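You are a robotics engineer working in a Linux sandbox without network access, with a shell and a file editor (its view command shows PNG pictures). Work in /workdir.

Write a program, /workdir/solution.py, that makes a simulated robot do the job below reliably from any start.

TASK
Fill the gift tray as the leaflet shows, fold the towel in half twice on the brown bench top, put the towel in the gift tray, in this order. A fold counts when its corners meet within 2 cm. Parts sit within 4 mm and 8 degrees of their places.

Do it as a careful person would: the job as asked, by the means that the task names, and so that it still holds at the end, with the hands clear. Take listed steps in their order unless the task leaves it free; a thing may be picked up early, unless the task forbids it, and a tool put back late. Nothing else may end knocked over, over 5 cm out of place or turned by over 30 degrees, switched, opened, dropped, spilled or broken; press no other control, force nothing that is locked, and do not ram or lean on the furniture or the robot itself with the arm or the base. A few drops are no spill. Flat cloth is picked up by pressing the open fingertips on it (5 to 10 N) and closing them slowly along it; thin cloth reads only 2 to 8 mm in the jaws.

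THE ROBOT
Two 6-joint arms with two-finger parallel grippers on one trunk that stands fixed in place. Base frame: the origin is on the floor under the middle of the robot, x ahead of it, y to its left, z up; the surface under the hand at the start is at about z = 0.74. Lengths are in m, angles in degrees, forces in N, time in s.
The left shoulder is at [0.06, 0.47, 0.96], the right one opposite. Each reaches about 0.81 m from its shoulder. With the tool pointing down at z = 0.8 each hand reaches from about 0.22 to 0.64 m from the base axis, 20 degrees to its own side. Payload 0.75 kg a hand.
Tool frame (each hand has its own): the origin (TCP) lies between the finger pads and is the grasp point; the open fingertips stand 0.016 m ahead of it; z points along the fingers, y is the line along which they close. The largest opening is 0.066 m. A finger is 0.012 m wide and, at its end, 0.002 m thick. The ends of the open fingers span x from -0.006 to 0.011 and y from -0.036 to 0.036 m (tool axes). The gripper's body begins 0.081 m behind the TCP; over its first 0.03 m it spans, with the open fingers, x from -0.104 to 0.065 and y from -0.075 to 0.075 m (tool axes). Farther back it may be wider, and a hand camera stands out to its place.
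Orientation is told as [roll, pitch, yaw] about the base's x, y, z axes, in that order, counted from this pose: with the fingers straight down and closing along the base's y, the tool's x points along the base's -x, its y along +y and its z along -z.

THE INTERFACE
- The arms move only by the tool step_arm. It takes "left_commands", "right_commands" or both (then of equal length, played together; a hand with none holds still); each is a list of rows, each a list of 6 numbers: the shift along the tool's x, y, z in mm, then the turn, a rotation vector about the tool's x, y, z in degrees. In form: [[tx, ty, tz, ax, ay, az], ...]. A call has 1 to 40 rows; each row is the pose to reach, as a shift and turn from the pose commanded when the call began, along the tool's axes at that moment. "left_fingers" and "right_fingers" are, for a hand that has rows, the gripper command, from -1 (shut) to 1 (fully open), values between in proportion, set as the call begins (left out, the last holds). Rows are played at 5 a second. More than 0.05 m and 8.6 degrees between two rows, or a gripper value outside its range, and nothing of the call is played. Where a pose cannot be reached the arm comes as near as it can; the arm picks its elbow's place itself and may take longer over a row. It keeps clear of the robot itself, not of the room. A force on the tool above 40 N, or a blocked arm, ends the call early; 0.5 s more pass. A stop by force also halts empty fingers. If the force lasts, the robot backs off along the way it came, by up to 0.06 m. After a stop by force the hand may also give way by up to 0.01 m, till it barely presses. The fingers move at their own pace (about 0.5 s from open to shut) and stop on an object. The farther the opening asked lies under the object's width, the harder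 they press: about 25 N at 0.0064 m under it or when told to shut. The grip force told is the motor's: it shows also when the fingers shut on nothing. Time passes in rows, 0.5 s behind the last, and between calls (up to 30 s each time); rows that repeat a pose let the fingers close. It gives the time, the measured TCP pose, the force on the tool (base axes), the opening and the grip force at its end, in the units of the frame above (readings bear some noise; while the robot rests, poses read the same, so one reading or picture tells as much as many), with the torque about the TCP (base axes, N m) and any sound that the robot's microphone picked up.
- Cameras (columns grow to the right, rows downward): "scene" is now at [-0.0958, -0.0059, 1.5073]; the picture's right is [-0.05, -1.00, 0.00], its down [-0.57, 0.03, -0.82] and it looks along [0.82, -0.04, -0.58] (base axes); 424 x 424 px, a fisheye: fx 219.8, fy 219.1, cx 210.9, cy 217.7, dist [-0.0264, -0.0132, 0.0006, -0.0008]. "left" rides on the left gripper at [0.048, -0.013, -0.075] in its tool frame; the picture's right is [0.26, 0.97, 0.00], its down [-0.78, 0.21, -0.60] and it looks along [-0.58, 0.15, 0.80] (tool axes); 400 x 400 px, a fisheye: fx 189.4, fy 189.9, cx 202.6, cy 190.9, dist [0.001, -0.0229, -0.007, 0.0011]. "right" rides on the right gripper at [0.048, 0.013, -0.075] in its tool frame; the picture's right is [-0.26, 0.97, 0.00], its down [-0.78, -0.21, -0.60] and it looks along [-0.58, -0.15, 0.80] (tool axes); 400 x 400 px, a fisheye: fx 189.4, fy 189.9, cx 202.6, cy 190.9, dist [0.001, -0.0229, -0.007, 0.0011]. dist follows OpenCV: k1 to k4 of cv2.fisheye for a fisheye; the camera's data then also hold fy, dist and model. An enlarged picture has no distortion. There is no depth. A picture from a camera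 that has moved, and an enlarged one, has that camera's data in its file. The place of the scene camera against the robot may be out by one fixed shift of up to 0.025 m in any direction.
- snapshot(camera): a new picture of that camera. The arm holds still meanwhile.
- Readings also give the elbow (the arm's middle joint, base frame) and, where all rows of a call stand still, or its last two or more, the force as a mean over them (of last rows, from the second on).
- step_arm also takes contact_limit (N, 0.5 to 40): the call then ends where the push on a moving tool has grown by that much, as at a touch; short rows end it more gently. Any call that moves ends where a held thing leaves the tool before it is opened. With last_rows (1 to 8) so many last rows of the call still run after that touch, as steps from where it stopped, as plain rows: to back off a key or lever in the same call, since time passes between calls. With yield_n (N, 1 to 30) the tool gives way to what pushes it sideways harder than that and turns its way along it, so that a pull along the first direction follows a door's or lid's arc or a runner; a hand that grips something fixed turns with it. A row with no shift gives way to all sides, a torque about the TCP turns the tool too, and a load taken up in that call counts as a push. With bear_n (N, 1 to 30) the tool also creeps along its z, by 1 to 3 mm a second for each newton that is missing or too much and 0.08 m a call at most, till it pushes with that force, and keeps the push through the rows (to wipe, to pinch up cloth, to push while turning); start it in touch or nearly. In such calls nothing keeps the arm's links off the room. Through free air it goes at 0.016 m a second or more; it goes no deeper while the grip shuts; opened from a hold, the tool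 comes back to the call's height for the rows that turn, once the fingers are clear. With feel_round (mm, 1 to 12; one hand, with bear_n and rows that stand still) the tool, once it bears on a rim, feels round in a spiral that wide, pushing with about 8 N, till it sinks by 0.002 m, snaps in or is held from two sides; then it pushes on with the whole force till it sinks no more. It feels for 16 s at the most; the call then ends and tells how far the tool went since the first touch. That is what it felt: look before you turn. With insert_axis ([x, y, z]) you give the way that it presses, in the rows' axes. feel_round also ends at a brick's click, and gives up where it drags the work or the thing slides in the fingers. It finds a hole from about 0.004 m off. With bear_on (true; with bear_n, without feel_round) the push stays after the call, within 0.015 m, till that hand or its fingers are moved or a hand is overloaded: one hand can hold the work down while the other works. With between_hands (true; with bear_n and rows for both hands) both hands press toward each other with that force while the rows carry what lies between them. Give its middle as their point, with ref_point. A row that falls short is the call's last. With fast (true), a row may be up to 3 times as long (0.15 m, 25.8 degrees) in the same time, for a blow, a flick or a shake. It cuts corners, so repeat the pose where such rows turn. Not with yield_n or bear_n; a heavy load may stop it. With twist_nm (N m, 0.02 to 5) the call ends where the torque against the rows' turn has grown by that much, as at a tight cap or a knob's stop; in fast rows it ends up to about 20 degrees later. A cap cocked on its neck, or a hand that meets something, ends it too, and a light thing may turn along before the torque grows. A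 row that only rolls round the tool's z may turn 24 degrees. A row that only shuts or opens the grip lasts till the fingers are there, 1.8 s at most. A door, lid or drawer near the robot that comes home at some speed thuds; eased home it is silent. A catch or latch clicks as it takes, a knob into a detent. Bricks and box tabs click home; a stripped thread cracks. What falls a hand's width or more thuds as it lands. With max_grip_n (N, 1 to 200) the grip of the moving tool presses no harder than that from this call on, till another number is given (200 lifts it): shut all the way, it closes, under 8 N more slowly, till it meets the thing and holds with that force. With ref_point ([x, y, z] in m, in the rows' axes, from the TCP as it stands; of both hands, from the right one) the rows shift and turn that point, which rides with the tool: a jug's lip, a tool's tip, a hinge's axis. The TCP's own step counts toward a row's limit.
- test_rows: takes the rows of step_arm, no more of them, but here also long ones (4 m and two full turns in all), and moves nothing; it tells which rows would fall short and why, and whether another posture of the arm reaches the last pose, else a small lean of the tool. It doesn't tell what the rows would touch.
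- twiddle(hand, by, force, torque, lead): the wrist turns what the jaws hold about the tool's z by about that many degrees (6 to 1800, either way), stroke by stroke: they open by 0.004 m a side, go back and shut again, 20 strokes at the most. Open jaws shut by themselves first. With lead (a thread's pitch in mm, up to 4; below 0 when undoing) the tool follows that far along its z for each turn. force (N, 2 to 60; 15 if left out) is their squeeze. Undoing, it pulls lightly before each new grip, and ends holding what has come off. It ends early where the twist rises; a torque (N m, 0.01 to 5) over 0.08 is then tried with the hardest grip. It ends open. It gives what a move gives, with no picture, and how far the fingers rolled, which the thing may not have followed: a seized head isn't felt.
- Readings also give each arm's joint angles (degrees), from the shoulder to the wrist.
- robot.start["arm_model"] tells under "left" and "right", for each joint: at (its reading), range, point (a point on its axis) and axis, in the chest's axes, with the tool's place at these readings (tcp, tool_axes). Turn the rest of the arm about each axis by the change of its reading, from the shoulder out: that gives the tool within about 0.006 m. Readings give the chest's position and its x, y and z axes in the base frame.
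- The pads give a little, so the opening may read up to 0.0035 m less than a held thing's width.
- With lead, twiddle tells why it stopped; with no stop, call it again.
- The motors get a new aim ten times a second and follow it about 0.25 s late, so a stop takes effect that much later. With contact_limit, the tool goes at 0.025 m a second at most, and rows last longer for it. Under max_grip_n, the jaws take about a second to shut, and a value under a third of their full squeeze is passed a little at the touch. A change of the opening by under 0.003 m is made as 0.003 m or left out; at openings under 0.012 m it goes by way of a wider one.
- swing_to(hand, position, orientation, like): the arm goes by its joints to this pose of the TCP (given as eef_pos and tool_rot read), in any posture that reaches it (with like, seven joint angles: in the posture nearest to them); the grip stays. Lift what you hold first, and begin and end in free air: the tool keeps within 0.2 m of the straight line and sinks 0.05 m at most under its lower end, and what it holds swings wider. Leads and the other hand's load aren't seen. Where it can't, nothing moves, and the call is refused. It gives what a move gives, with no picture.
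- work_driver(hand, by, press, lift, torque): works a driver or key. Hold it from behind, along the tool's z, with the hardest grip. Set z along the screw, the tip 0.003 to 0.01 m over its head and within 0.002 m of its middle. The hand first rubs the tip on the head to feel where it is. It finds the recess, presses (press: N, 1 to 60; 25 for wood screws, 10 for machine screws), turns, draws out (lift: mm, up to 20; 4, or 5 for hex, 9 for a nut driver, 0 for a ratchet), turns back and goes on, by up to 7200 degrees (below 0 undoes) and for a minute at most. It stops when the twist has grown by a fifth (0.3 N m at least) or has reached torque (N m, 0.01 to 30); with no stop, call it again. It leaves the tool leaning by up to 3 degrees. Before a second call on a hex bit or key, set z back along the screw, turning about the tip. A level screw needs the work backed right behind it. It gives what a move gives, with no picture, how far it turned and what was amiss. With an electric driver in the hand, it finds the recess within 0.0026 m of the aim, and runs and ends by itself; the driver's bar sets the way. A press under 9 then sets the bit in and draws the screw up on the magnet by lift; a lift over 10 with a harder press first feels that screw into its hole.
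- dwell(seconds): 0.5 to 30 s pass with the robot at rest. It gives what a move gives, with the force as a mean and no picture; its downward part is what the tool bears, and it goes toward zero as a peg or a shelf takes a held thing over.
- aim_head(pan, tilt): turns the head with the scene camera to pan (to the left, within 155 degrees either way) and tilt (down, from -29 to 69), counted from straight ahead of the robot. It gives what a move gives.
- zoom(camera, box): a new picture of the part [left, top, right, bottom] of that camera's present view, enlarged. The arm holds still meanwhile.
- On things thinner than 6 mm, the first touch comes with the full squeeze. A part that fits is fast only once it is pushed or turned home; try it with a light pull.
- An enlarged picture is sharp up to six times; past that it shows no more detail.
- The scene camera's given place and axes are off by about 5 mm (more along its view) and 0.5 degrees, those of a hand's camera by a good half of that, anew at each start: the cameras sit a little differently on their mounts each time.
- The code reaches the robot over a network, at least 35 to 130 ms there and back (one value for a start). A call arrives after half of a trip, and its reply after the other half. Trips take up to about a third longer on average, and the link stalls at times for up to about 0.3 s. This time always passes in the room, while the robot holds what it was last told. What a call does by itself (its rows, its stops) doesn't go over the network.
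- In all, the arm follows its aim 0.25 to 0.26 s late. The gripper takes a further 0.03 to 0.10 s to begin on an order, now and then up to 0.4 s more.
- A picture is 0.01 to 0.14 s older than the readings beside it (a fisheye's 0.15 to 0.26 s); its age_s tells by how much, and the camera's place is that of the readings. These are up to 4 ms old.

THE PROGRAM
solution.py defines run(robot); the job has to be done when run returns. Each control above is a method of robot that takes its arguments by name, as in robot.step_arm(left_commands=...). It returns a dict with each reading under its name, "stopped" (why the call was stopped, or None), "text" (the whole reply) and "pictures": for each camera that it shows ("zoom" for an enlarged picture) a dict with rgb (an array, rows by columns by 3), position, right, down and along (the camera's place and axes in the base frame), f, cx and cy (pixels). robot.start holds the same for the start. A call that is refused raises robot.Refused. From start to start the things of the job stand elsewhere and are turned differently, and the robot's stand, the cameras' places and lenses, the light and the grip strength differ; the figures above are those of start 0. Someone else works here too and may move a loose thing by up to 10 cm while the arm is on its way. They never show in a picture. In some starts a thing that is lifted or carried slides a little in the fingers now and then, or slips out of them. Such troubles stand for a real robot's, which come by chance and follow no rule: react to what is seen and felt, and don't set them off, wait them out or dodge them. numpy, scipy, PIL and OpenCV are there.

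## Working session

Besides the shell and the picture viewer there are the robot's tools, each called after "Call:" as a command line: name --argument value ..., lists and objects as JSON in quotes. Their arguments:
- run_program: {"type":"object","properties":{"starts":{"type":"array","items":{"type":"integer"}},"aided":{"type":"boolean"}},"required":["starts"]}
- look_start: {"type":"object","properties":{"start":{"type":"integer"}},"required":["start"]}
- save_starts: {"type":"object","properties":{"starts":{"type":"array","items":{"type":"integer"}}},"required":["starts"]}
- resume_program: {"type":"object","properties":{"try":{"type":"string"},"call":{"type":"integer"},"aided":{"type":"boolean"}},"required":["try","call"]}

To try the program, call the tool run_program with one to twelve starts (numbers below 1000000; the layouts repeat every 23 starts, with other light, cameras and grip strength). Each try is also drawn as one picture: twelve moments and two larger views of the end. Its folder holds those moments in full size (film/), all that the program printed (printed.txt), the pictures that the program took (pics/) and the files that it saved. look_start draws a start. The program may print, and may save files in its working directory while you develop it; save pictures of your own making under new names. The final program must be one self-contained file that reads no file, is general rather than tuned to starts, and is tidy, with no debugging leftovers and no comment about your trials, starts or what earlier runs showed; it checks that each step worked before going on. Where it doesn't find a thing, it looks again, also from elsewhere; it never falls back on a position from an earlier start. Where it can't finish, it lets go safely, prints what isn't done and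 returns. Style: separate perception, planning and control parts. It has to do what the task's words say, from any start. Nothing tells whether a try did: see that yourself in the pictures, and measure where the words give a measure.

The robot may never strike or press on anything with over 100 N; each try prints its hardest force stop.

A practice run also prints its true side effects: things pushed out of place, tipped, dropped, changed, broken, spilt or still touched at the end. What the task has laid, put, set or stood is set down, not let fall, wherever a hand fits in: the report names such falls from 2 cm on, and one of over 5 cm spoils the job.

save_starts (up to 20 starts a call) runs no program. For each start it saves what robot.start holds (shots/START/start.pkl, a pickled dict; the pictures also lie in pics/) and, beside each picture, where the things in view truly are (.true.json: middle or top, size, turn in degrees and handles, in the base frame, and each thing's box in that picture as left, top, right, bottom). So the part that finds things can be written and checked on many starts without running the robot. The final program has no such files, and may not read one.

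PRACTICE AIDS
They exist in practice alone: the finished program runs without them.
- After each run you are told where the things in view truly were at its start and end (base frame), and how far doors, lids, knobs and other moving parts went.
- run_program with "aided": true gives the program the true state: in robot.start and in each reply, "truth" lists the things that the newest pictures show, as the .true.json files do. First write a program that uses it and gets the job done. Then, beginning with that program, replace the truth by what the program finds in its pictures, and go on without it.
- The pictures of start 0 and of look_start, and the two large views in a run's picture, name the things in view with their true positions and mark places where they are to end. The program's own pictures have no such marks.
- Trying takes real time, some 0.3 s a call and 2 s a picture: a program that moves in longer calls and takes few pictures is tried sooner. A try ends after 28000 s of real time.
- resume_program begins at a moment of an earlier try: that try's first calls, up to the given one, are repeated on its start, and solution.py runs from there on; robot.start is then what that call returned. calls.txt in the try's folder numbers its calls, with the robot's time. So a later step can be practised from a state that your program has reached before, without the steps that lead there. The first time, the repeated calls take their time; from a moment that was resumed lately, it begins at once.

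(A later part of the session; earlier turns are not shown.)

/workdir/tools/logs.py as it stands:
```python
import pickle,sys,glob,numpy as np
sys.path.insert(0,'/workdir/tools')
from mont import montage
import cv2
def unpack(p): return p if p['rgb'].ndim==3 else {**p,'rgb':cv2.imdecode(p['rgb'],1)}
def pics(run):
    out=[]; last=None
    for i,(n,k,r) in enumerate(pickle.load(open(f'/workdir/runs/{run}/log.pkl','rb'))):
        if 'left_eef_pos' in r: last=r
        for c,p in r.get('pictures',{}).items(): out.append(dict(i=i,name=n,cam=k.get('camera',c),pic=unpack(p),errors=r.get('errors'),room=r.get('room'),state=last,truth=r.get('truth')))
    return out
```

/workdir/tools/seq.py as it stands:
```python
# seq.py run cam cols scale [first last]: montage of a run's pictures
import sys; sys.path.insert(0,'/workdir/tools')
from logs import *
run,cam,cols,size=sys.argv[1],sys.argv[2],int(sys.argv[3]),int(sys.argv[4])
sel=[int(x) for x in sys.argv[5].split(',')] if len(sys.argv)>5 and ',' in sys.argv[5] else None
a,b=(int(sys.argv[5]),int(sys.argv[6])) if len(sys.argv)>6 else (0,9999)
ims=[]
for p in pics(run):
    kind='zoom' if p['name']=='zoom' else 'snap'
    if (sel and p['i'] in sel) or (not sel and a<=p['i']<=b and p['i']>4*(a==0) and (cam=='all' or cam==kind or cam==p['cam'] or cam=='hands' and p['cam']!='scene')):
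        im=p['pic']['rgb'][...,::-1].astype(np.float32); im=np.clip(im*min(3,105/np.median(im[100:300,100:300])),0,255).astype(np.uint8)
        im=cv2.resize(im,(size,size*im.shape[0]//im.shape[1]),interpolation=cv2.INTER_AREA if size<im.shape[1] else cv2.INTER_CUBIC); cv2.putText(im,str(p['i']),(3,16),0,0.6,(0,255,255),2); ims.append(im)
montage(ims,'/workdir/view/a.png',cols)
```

Call:
resume_program --try "010_start2" --call 188 --aided true

```text
start 2: the program ran to its end; ended at 475 s after 57 calls; force stops 0; side effects: hair towel is still touched; picture: runs/019_start2/film.png
truly, at the start (base frame, m): gift tray middle [0.449, -0.286, 0.76], turned 91.0 degrees; hair mask jar middle [0.4, -0.053, 0.765], turned 105.0 degrees; shampoo bar box middle [0.33, -0.08, 0.775], turned -94.0 degrees; hair oil bottle middle [0.508, -0.047, 0.785], turned -54.0 degrees; hair tie box middle [0.509, 0.024, 0.78], turned 73.0 degrees; hair mist bottle middle [0.579, -0.033, 0.789], turned -60.0 degrees; conditioner bottle middle [0.283, 0.023, 0.799], turned -172.0 degrees; towel middle [0.404, 0.303, 0.757], its own corners [[0.321, 0.422, 0.743], [0.415, 0.323, 0.743], [0.549, 0.191, 0.743], [0.3, 0.17, 0.743]], 36% lying open; brown bench top top [0.605, 0.02, 0.74], turned -90.0 degrees; gift tray top [0.449, -0.253, 0.744], turned 91.0 degrees
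truly, at the end (base frame, m): gift tray middle [0.451, -0.285, 0.76], turned 91.0 degrees; shampoo bar box middle [0.518, -0.372, 0.779], turned -89.0 degrees; hair oil bottle middle [0.47, -0.373, 0.789], turned -100.0 degrees; hair tie box middle [0.423, -0.374, 0.784], turned 91.0 degrees; hair mist bottle middle [0.378, -0.374, 0.793], turned -134.0 degrees; conditioner bottle middle [0.325, -0.375, 0.803], turned 144.0 degrees; towel middle [0.44, 0.212, 0.747], its own corners [[0.325, 0.46, 0.745], [0.581, 0.452, 0.747], [0.49, -0.012, 0.805], [0.315, -0.031, 0.748]], 95% lying open; brown bench top top [0.605, 0.02, 0.74], turned -90.0 degrees; gift tray top [0.451, -0.252, 0.744], turned 91.0 degrees; gift set leaflet middle [0.753, -0.242, 0.873], turned -85.0 degrees
~~~~~^^^^^^^^^^^^^^^^^^^^^^^^^^^^^^^^^^^^^^^^^^^^^^^^^^^^^^^^^^^^^^^^^^^^
                for hand, path in paths.items()}, openings or {})
                ^^^^^^^^^^^^^^^^^^^^^^^^^^^^^^^^^^^^^^^^^^^^^^^^^
  File "solution.py", line 1381, in _play
    raise Setback(f"the arm {trouble}")
<run_path>.Setback: the arm stopped in row 13 (left hand): the held thing left the tool; the commanded pose is now the measured one
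```

```bash
cd /workdir; r=$(ls runs | tail -1); grep -v sink runs/$r/notes.txt | cut -c1-200; python3 tools/seq.py $r all 5 300
```

```text
[7 340s] LOOK start [[321, 422, 3], [415, 323, 3], [549, 191, 3], [300, 170, 3]] top 0.794 open 0.36
[13 356s] pinched left reach 29.8175 tilt 4.0 width 0.004 [-0.3  1.2 -0.5] [ 2.7  1.8 -0.1]
[15 361s] at [(25, 0.0036, [344, 49, 15])]
[19 372s] LOOK dragged [[321, 422, 3], [415, 323, 3], [568, 114, 3], [331, 24, 6]] top 0.795 open 0.57
[26 393s] pinched right reach 11.1517 tilt 6.3999 width 0.004 [-0.6  0.3  0.8] [1.1 4.1 1.4]
[33 408s] pinched left reach 25.3617 tilt 10.7628 width 0.004 [-1.3 -0.8  0.6] [-1.  -1.  -0.2]
[35 416s] at [(26, 0.0036, [550, 443, 270]), (13, 0.004, [546, -2, 271])]
[36 416s] LOOK up [[553, 446, 273], [586, 458, 33], [578, -35, 55], [543, -5, 275]] top 1.021 open 0.19
[37 422s] at [(26, 0.0025, [318, 445, 7]), (24, 0.004, [314, -1, 9])]
[41 434s] LOOK laid [[302, 467, 6], [555, 464, 4], [548, -34, 3], [296, -21, 8]] top 0.748 open 1.0
[47 453s] pinched right reach 12.4387 tilt 35.1988 width 0.0025 [2.  0.7 1.3] [0.5 8.2 2.4]
[54 469s] pinched left reach 23.95 tilt 6.3999 width 0.0029 [ 0.   1.8 -0.6] [ 1.1 -3.3 -0.2]
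[56 471s] LOOK pinched [[325, 460, 5], [559, 449, 27], [544, -25, 16], [315, -31, 8]] top 0.767 open 1.0
[57 474s] ~~~~~^^^^^^^^^^^^^^^^^^^^^^^^^^^^^^^^^^^^^^^^^^^^^^^^^^^^^^^^^^^^^^^^^^^^
                for hand, path in paths.items()}, openings or {})
                ^^^^^^^^^^^^^^^^^^^^^^^^^^^^^^^^^^^^^^^^^^^^^^^^^
  File "solution.py", line 1381, in _play
    raise Setback(f"the arm {trouble}")
<run_path>.Setback: the arm stopped in row 13 (left hand): the held thing left the tool; the commanded pose is now the measured one

[57 474s] real 251.3881 cpu 1.202
```

View /workdir/view/a.png

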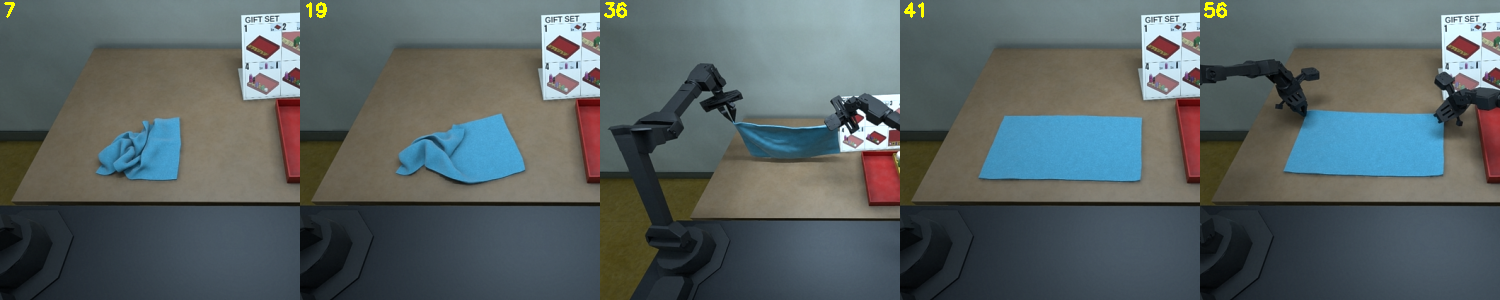

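```bash
cd /workdir; ls; wc -l src/*.py exp/*.py; cat exp/tlib.py; cat exp/t5.py
```

```text
build.sh
exp
notes.txt
pics
runs
shots
solution.py
src
start0
tools
view
    12 src/00_head.py
   127 src/10_geometry.py
   391 src/20_models.py
   364 src/30_perception.py
    72 src/35_calibration.py
   296 src/50_planning.py
   168 src/60_control.py
   166 src/65_looking.py
   272 src/70_filling.py
     9 src/90_run.py
     4 src/98_resume.py
   116 src/99_dev.py
    31 exp/e1.py
    28 exp/e2.py
    74 exp/lib.py
    25 exp/t1.py
    57 exp/t2.py
    35 exp/t3.py
    31 exp/t4.py
    91 exp/t5.py
   122 exp/tlib.py
  2491 total

rad = np.radians
TIP = np.array([0.003, 0.0, 0.017])


def corners():
    return np.array(DEV["truth"]["towel"]["own_corners"])


def look(place, tag="", box=((0.24, -0.15, 0.74), (0.66, 0.55, 0.8))):
    place.eyes.close_up("scene", box_corners(*box))
    t = DEV["truth"]["towel"]
    note("LOOK", tag, (corners() * 1000 - [0, 0, 740]).round().astype(int).tolist(), "top", t.get("top_z"), "open", t.get("lies_open"))


def tip_pose(point, axes):
    tips = np.array([[0.010, 0, 0.016], [-0.004, 0, 0.018]]) @ axes.T
    mid = tips.mean(0)
    return frame(point - [mid[0], mid[1], tips[:, 2].min()], axes)


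def tip(place, hand):
    tool = place.arms.tool(hand)
    return tool[:3, 3] - tip_pose(np.zeros(3), tool[:3, :3])[:3, 3]


def slanted(room, hand, point, ridge, level):
    radial = bearing(point - CHAINS[hand].shoulder)
    best = None
    for lean in rad(np.arange(-45, 46, 5)):
        axes = tool_axes(ridge, lean) if level else tool_axes(radial, lean, ridge - radial)
        pose = tip_pose(point, axes)
        cost = lean ** 2 + 20 * max(0, 0.45 - room.reach(hand, pose)) ** 2
        if best is None or cost < best[0]:
            best = cost, pose
    return best[1]


def pinch(place, hand, point, ridge, opening=0.054, force=7, pose=None):
    arms = place.arms
    if pose is None:
        pose = slanted(place.room, hand, np.array([point[0], point[1], BENCH_Z]), ridge, True)
    place.travel(hand, shifted(pose, 0.07 * UP), opening)
    h = point[2] - BENCH_Z
    arms.sink(hand, pose, (0.04, 0.022 + h, 0.008 + h))
    down = (pose[:3, :3].T @ -UP).tolist()
    arms.grip({hand: opening}, 5, bear_n=force, insert_axis=down)
    a = 1000 * difference(arms.tool(hand), pose)[:3]
    arms.grip({hand: 0.0}, 7, bear_n=force, insert_axis=down, max_grip_n=40)
    note("pinched", hand, "reach", np.degrees(place.room.reach(hand, pose)), "tilt", np.degrees(np.arccos(-pose[2, 2])), "width", arms.opening(hand), a, 1000 * difference(arms.tool(hand), pose)[:3])
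    DEV["extra"][hand] = ridge
    arms.line(hand, shifted(pose, 0.015 * UP), 0.008)


def carry(place, goals, step=0.02, ridges=None, level=False):
    arms = place.arms
    ridges = ridges or DEV["extra"]
    now = {h: arms.tool(h) for h in goals}
    paths = {h: [] for h in goals}
    for i, legs in enumerate(zip(*goals.values())):
        last = i == len(next(iter(goals.values()))) - 1
        ends = {h: p if np.shape(p) == (4, 4) else slanted(place.room, h, np.array(p, float), ridges[h], level and last) for h, p in zip(goals, legs)}
        n = max(len(pose_line(now[h], ends[h], step)) for h in goals)
        for h in goals:
            paths[h] += [nudged(now[h], s * difference(ends[h], now[h])) for s in eased(n)]
        now = ends
    arms.trace(paths)
    note("at", [(round(np.degrees(min(place.room.reach(h, p) for p in paths[h]))), arms.opening(h), (1000 * (arms.tool(h) - now[h])[:3, 3]).round().tolist()) for h in goals])


def let_go(place, hands, opening=0.03):
    arms = place.arms
    arms.grip({h: opening for h in hands}, 4)
    arms.trace({h: pose_line(arms.tool(h), shifted(arms.tool(h), 0.08 * UP), 0.015) for h in hands})


def P(x, y, h):
    return np.array([x, y, BENCH_Z + h])


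def flat(v):
    return unit(v * [1, 1, 0])


def nip_pose(room, hand, point, inward, roll=0.0, level=True, side=None, prefer=0.0):
    """fingertips at point; closing line along `inward`; returns pose, side"""
    best = None
    radial = bearing(point - CHAINS[hand].shoulder)
    for s, lean in itertools.product((1, -1) if side is None else (side,), rad(np.arange(-40, 46, 5))):
        ridge = inward + s * np.pi / 2
        axes = tool_axes(ridge, lean) if level else tool_axes(radial, lean, ridge - radial)
        axes = rotation(-roll * np.cross(UP, heading(inward))) @ axes
        pose = tip_pose(point, axes)
        q = room.calibration.joints(hand, pose)
        gap = room.arm_gap(hand, q, gripper_points(0.046)[gripper_points(0.046)[:, 2] < -0.04])
        cost = lean ** 2 + 20 * max(0, 0.45 - room.reach(hand, pose)) ** 2 + 0.05 * (q[5] - prefer) ** 2 + 100 * max(0, 0.02 - gap)
        if best is None or cost < best[0]:
            best = cost, pose, s
    return best[1:]


def nip(place, hand, corner, inward, d=0.034, out=0.012, side=None, prefer=0.0):
    opening = d + out
    point = corner + (d - opening / 2) * heading(inward)
    h = point[2] - BENCH_Z
    point[2] = BENCH_Z
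    pose, side = nip_pose(place.room, hand, point, inward, rad(4), side=side, prefer=prefer)
    point[2] += h
    pinch(place, hand, point, inward + side * np.pi / 2, opening, 6, shifted(pose, opening / 2 * np.sin(rad(4)) * UP))
    return side


def sweep(place, paths, step=0.012):
    """paths: hand -> list of (point, ridge); one smooth move"""
    arms = place.arms
    keys = {h: [arms.tool(h)] + [slanted(place.room, h, np.array(p, float), r, False) for p, r in path] for h, path in paths.items()}
    lengths = np.max([[np.linalg.norm(difference(b, a)[:3]) + 0.15 * np.linalg.norm(difference(b, a)[3:]) for a, b in itertools.pairwise(k)] for k in keys.values()], axis=0)
    marks = np.r_[0, np.cumsum(lengths)]
    at = np.interp(eased(int(marks[-1] / step) + 2) * marks[-1], marks, np.arange(len(marks)))
    rows = {h: [nudged(k[min(int(a), len(k) - 2)], (a - min(int(a), len(k) - 2)) * difference(k[min(int(a), len(k) - 2) + 1], k[min(int(a), len(k) - 2)])) for a in at] for h, k in keys.items()}
    arms.trace(rows)
    note("at", [(round(np.degrees(min(place.room.reach(h, p) for p in rows[h]))), arms.opening(h), (1000 * (tip(place, h) - [0, 0, BENCH_Z])).round().astype(int).tolist()) for h in paths])


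def flatten(place):
    c = corners()
    yaw = bearing(c[2] - c[3])
    if np.linalg.norm((c[3] - CHAINS["right"].shoulder)[:2]) > 0.6:
        nip(place, "left", c[3], yaw + rad(45))
        sweep(place, {"left": [(P(0.345, 0.05, 0.015), DEV["extra"]["left"])]})
        let_go(place, ["left"], 0.02)
        place.park("left")
        look(place, "dragged")
        c = corners()
        yaw = bearing(c[2] - c[3])
    sr = nip(place, "right", c[3], yaw + rad(45))
    d1 = flat(np.array(DEV["truth"]["towel"]["centre"]) - c[0])
    sl = nip(place, "left", c[0], bearing(d1))
    rl, rr = rad(-45 + 90 * sl), rad(45 + 90 * sr)
    yl, yr, xn = 0.445, -0.005, 0.315
    sweep(place, {"left": [(P(0.35, 0.43, 0.16), rl), (P(0.45, yl, 0.29), rl), (P(0.55, yl, 0.27), rl)],
                  "right": [(P(0.35, 0.04, 0.16), rr), (P(0.45, yr, 0.29), rr), (P(0.55, yr, 0.27), rr)]}, 0.02)
    look(place, "up", ((0.24, -0.15, 0.74), (0.66, 0.55, 1.05)))
    sweep(place, {"left": [(P(0.55, yl, 0.22), rl), (P(xn + 0.05, yl, 0.035), rl), (P(xn, yl, 0.008), rl)],
                  "right": [(P(0.55, yr, 0.22), rr), (P(xn + 0.05, yr, 0.035), rr), (P(xn, yr, 0.008), rr)]}, 0.02)
    let_go(place, HANDS, 0.02)
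    place.park(*HANDS)
    look(place, "laid")


def fold1(place):
    c = corners()
    u = flat(c[1] - c[2]); v = np.cross(u, UP)
    s = {"right": nip(place, "right", c[2], bearing(u - v), prefer=0.0), "left": nip(place, "left", c[1], bearing(-u - v))}
    look(place, "pinched")
    i = 0.021
    for part in ((0.25, 0.5), (0.7,), (0.85,), (1.0,)):
        c = corners()
        u = flat(c[0] - c[3]); v = np.cross(u, UP)
        paths = {}
        for h, k, sg in (("left", 0, -1), ("right", 3, 1)):
            end = c[k] + i * v + (i + 0.003) * sg * u
            end[2] = BENCH_Z
            span = 0.25 - 2 * i
            paths[h] = [(end + (1 - t) * span * v + UP * (0.012 + np.interp(t, [0, 0.25, 0.5, 0.7, 0.85, 1], [0, 0.06, 0.095, 0.075, 0.045, 0])),
                         bearing(sg * u - v) - sg * t * np.pi / 2 + s[h] * np.pi / 2) for t in part]
        sweep(place, paths)
        look(place, str(part))
    for hand in HANDS:
        place.eyes.glance(hand)
    let_go(place, HANDS, 0.02)
    place.park(*HANDS)
    look(place, "fold 1")


def fold2(place):
    c = corners()
    u = flat(c[0] - c[3]); v = np.cross(u, UP)
    s = nip(place, "left", (c[0] + c[1]) / 2 + 0.058 * v, bearing(-u))
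    place.eyes.glance("left")
    i = 0.03
    for part in ((0.25, 0.5), (0.7,), (0.85,), (1.0,)):
        c = corners()
        end = (c[2] + c[3]) / 2 + 0.058 * v + i * u
        end[2] = BENCH_Z
        span = 0.5 - 2 * i
        sweep(place, {"left": [(end + (1 - t) * span * u + UP * (0.018 + np.interp(t, [0, 0.25, 0.5, 0.7, 0.85, 1], [0, 0.115, 0.205, 0.15, 0.085, 0])), bearing(-u) + s * np.pi / 2) for t in part]})
        look(place, str(part))
    place.eyes.glance("left")
    let_go(place, ["left"], 0.03)
    place.eyes.glance("left")
    place.park("left")
    look(place, "fold 2", ((0.24, -0.15, 0.74), (0.55, 0.3, 0.8)))
    return u, v


def deliver(place, u, v):
    c = corners()
    s = nip(place, "right", c.mean(0) + 0.058 * v, bearing(u), 0.042, 0.02)
    place.eyes.glance("right")
    r = bearing(u) + s * np.pi / 2
    p = tip(place, "right")
    sweep(place, {"right": [(p + 0.05 * u + 0.1 * UP, r), (p + 0.08 * u + 0.28 * UP, r)]})
    look(place, "hanging", ((0.24, -0.15, 0.74), (0.55, 0.3, 1.05)))


def experiment(place):
    for hand in HANDS:
        place.arms.swing(hand, PARKED[hand])
    look(place, "start")
    flatten(place)
    fold1(place)
    deliver(place, *fold2(place))
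```

```bash
cd /workdir; cat src/00_head.py src/10_geometry.py src/60_control.py
```

```text
"""Fills the gift tray, folds the towel in half twice on the bench and lays it in the tray."""

import copy
import dataclasses
import functools
import itertools
from dataclasses import dataclass

import cv2
import numpy as np
from scipy.optimize import least_squares
from scipy.spatial.transform import Rotation


# ======================================================================================
# Geometry
# ======================================================================================

BENCH_Z = 0.74
UP = np.array([0.0, 0.0, 1.0])
TOOL_DOWN = np.diag([-1.0, 1.0, -1.0])


def unit(vectors):
    vectors = np.asarray(vectors, float)
    return vectors / np.maximum(np.linalg.norm(vectors, axis=-1, keepdims=True), 1e-12)


def ramp(value, low, high):
    """0 at `low`, 1 at `high`, linear between; `high` may be the smaller."""
    return np.clip((value - low) / (high - low), 0.0, 1.0)


def wrap(angle, period=2 * np.pi):
    return (angle + period / 2) % period - period / 2


def bearing(vector):
    return float(np.arctan2(vector[1], vector[0]))


def heading(angle):
    return np.array([np.cos(angle), np.sin(angle), 0.0])


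def rotation(vector):
    return cv2.Rodrigues(np.asarray(vector, float))[0]


def rotation_vector(matrix):
    return Rotation.from_matrix(matrix).as_rotvec()


def about_x(angle):
    c, s = np.cos(angle), np.sin(angle)
    return np.array([[1.0, 0.0, 0.0], [0.0, c, -s], [0.0, s, c]])


def about_y(angle):
    c, s = np.cos(angle), np.sin(angle)
    return np.array([[c, 0.0, s], [0.0, 1.0, 0.0], [-s, 0.0, c]])


def about_z(angle):
    c, s = np.cos(angle), np.sin(angle)
    return np.array([[c, -s, 0.0], [s, c, 0.0], [0.0, 0.0, 1.0]])


def frame(position=(0.0, 0.0, 0.0), axes=None):
    pose = np.eye(4)
    pose[:3, 3] = position
    if axes is not None:
        pose[:3, :3] = axes
    return pose


def inverse(pose):
    return frame(-pose[:3, :3].T @ pose[:3, 3], pose[:3, :3].T)


def apply(pose, points):
    return np.asarray(points) @ pose[:3, :3].T + pose[:3, 3]


def shifted(pose, shift):
    return frame(pose[:3, 3] + shift, pose[:3, :3])


def nudged(pose, change):
    """The pose shifted by change[:3] and turned about its origin by change[3:]."""
    return frame(pose[:3, 3] + change[:3], rotation(change[3:]) @ pose[:3, :3])


def difference(goal, pose):
    """The change that nudges `pose` into `goal`."""
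    return np.r_[goal[:3, 3] - pose[:3, 3], rotation_vector(goal[:3, :3] @ pose[:3, :3].T)]


def yaw_of(pose):
    return bearing(pose[:3, 0])


def levelled(pose):
    """The pose set upright on the bench."""
    return frame([pose[0, 3], pose[1, 3], BENCH_Z], about_z(yaw_of(pose)))


def tool_axes(yaw, tilt=0.0, spin=0.0):
    """Fingers down, spun about themselves, then leaning by `tilt` toward the bearing `yaw`."""
    return about_z(yaw) @ about_y(-tilt) @ about_z(spin) @ TOOL_DOWN


def box_corners(low, high):
    return np.array(list(itertools.product(*zip(low, high))), float)


def between(start, end, count):
    """`count` points spread evenly between two points, without the ends."""
    start, end = np.asarray(start, float), np.asarray(end, float)
    return start + ((np.arange(count) + 0.5) / count)[:, None] * (end - start)


def circle(count):
    angles = np.linspace(0.0, 2 * np.pi, count, endpoint=False)
    return np.c_[np.cos(angles), np.sin(angles), np.zeros(count)]


def slab_distance(excess):
    """Signed distance from a solid, given how far a point exceeds each of its bounds."""
    return np.linalg.norm(np.maximum(excess, 0.0), axis=-1) + np.minimum(excess.max(-1), 0.0)


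def cross2(a, b):
    return a[..., 0] * b[..., 1] - a[..., 1] * b[..., 0]


def inside_convex(polygon, points):
    turns = cross2(np.roll(polygon, -1, axis=0) - polygon, points[:, None] - polygon)
    return np.all(turns >= 0, axis=1) | np.all(turns <= 0, axis=1)


# ======================================================================================
# Control: soft arms with friction
# ======================================================================================

class Setback(Exception):
    """A step did not work out."""


class Defeat(Exception):
    """The job cannot be finished."""


def read_pose(readings, hand):
    turn = Rotation.from_euler("xyz", readings[f"{hand}_tool_rot"], degrees=True)
    return frame(readings[f"{hand}_eef_pos"], turn.as_matrix() @ TOOL_DOWN)


class Arms:
    """Moves the arms. Their commands run ahead by what gravity and friction will take back."""

    SLACK = np.radians([0.12, 0.72, 0.33, 0.14, 0.18, 0.12])
    MOST_BIAS = np.radians([0.4, 0.8, 0.7, 0.7, 0.7, 0.7])
    CALL_ROWS, LONGEST_STEP, WIDEST_TURN = 40, 0.047, np.radians(8.2)

    def __init__(self, robot, calibration):
        self.robot, self.calibration = robot, calibration
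        self.readings = robot.start
        self.lead, self.bias = ({hand: np.zeros(6) for hand in HANDS} for _ in range(2))
        self.command = {hand: self.joints(hand) - self.sag(hand, self.joints(hand)) for hand in HANDS}
        self.drag = 0.0

    def joints(self, hand):
        return CHAINS[hand].backward(read_pose(self.readings, hand))

    def tool(self, hand):
        return self.calibration.tool(hand, self.joints(hand))

    def opening(self, hand):
        return self.readings[f"{hand}_width"]

    def push(self, hand):
        """The upward force on the tool; the joints' friction shows in it too."""
        return self.readings[f"{hand}_force"][2]

    @staticmethod
    def sag(hand, joints):
        """How far the arm's own weight bends each joint."""
        chain = CHAINS[hand]
        elbow, wrist, tool = chain.links(joints)
        levers = (np.diff([chain.shoulder, elbow, wrist, apply(tool, [0.0, 0.0, -0.1])], axis=0)
                  @ heading(chain.sign * joints[0]))
        return np.radians([0.0, levers @ [2.4, 1.55, 0.8], levers @ [0.0, 1.75, 1.0], 0.0,
                           0.8 * levers[2], 0.0])

    def _learn(self, hand):
        """Splits how far the command leads an arm at rest into friction and a lasting bias."""
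        joints = self.joints(hand)
        ahead = self.command[hand] + self.sag(hand, joints) - joints
        self.lead[hand] = np.clip(ahead - self.bias[hand], -self.SLACK, self.SLACK)
        self.bias[hand] = np.clip(ahead - self.lead[hand], -self.MOST_BIAS, self.MOST_BIAS)

    def _aims(self, hand, path):
        aims, before = [], self.joints(hand)
        for joints in path:
            self.lead[hand] = np.clip(self.lead[hand] + 8 * (joints - before), -self.SLACK, self.SLACK)
            self.bias[hand] *= np.exp(-np.abs(joints - before).max() / 0.4)
            aims.append(joints - self.sag(hand, joints) + self.lead[hand] + self.bias[hand])
            before = joints
        return aims

    def swing(self, hand, pose):
        """Swings an arm to a pose in free air. From then on its command is known exactly."""
        joints = self.calibration.joints(hand, pose)
        aim = joints - self.sag(hand, joints)
        tool = CHAINS[hand].forward(aim)
        turn = Rotation.from_matrix(tool[:3, :3] @ TOOL_DOWN).as_euler("xyz", degrees=True)
        try:
            self.readings = self.robot.swing_to(hand=hand, position=tool[:3, 3].tolist(),
                                                orientation=turn.tolist())
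        except self.robot.Refused:
            return
        self.command[hand] = self.joints(hand) if self.readings["stopped"] else aim
        self._learn(hand)

    def _in_short_steps(self, aims):
        """The aims of each hand, with more put between where a step is too long."""
        ways = {hand: np.array([self.command[hand], *aims[hand]]) for hand in aims}
        steps = np.array([[difference(b, a) for a, b in itertools.pairwise(
            map(CHAINS[hand].forward, way))] for hand, way in ways.items()])
        counts = np.ceil(np.maximum(np.linalg.norm(steps[..., :3], axis=2) / self.LONGEST_STEP,
                                    np.linalg.norm(steps[..., 3:], axis=2) / self.WIDEST_TURN)
                         .max(0) + 1e-9).astype(int)
        return {hand: [a + (b - a) * share / count
                       for (a, b), count in zip(itertools.pairwise(way), counts)
                       for share in range(1, count + 1)] for hand, way in ways.items()}

    def _play(self, aims, openings, **options):
        aims = self._in_short_steps(aims)
        for hand, opening in openings.items():
            options[f"{hand}_fingers"] = float(np.clip(2 * opening / FULL_OPENING - 1, -1, 1))
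        for at in range(0, len(next(iter(aims.values()))), self.CALL_ROWS):
            for hand, way in aims.items():
                origin = inverse(CHAINS[hand].forward(self.command[hand]))
                rows = [origin @ CHAINS[hand].forward(aim) for aim in way[at:at + self.CALL_ROWS]]
                options[f"{hand}_commands"] = [
                    np.r_[1000 * row[:3, 3], np.degrees(rotation_vector(row[:3, :3]))].tolist()
                    for row in rows]
            try:
                self.readings = self.robot.step_arm(**options)
            except self.robot.Refused as refusal:
                raise Setback(f"a move was refused: {refusal}") from None
            trouble = self.readings["stopped"]
            for hand, way in aims.items():
                self.command[hand] = (self.joints(hand) if trouble or "bear_n" in options
                                      else way[:at + self.CALL_ROWS][-1])
            if trouble:
                raise Setback(f"the arm {trouble}")

    def follow(self, paths, openings=None, touching=False):
        """Takes each hand along its rows of joint angles, at the same time."""
        length = 1 + max(map(len, paths.values()))
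        self._play({hand: self._aims(hand, [*path, *path[-1:] * (length - len(path))])
                    for hand, path in paths.items()}, openings or {})
        if not touching:
            for hand in paths:
                self._learn(hand)

    def trace(self, paths, openings=None, touching=False):
        """Takes each hand along its rows of tool poses, at the same time."""
        self.follow({hand: [self.calibration.joints(hand, pose) for pose in path]
                     for hand, path in paths.items()}, openings, touching)

    def line(self, hand, pose, step=ROW_STEP, touching=False):
        self.trace({hand: pose_line(self.tool(hand), pose, step)}, touching=touching)

    def miss(self, hand, pose):
        """How far the tool is from a pose, a turn counting by its effect 5 cm away."""
        return float(np.linalg.norm(difference(pose, self.tool(hand)) * np.repeat([1.0, 0.05], 3)))

    def sink(self, hand, pose, heights, tolerance=0.0):
        """Lowers the tool toward a pose by slow steps, till it is within `tolerance` of above it.

        Steps that keep going down turn few joints back, so friction spoils them least.
        """
        self.drag = 0.0
        for height in heights:
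            goal = shifted(pose, height * UP)
            self.line(hand, goal, max(0.002, 0.2 * self.miss(hand, goal)))
            self.drag = max(self.drag, self.push(hand))
            note("  sink", height, 1000 * difference(self.tool(hand), goal))
            if np.linalg.norm((goal - self.tool(hand))[:2, 3]) < tolerance:
                break

    def feel_down(self, hand, pose, heights):
        """Goes on from `sink` by short steps till something bears the tool; returns its height."""
        for height in heights:
            self.line(hand, shifted(pose, height * UP), 0.003, touching=True)
            reached = (self.tool(hand) - pose)[2, 3]
            note("  feel", height, 1000 * difference(self.tool(hand), pose), self.push(hand), self.drag)
            if self.push(hand) > self.drag + 4.5 or reached > height + 0.006:
                break
        return reached

    def grip(self, openings, rows=3, **options):
        """Sets the openings of the hands while the arms stand still."""
        self._play({hand: [self.command[hand]] * rows for hand in openings}, openings, **options)
```

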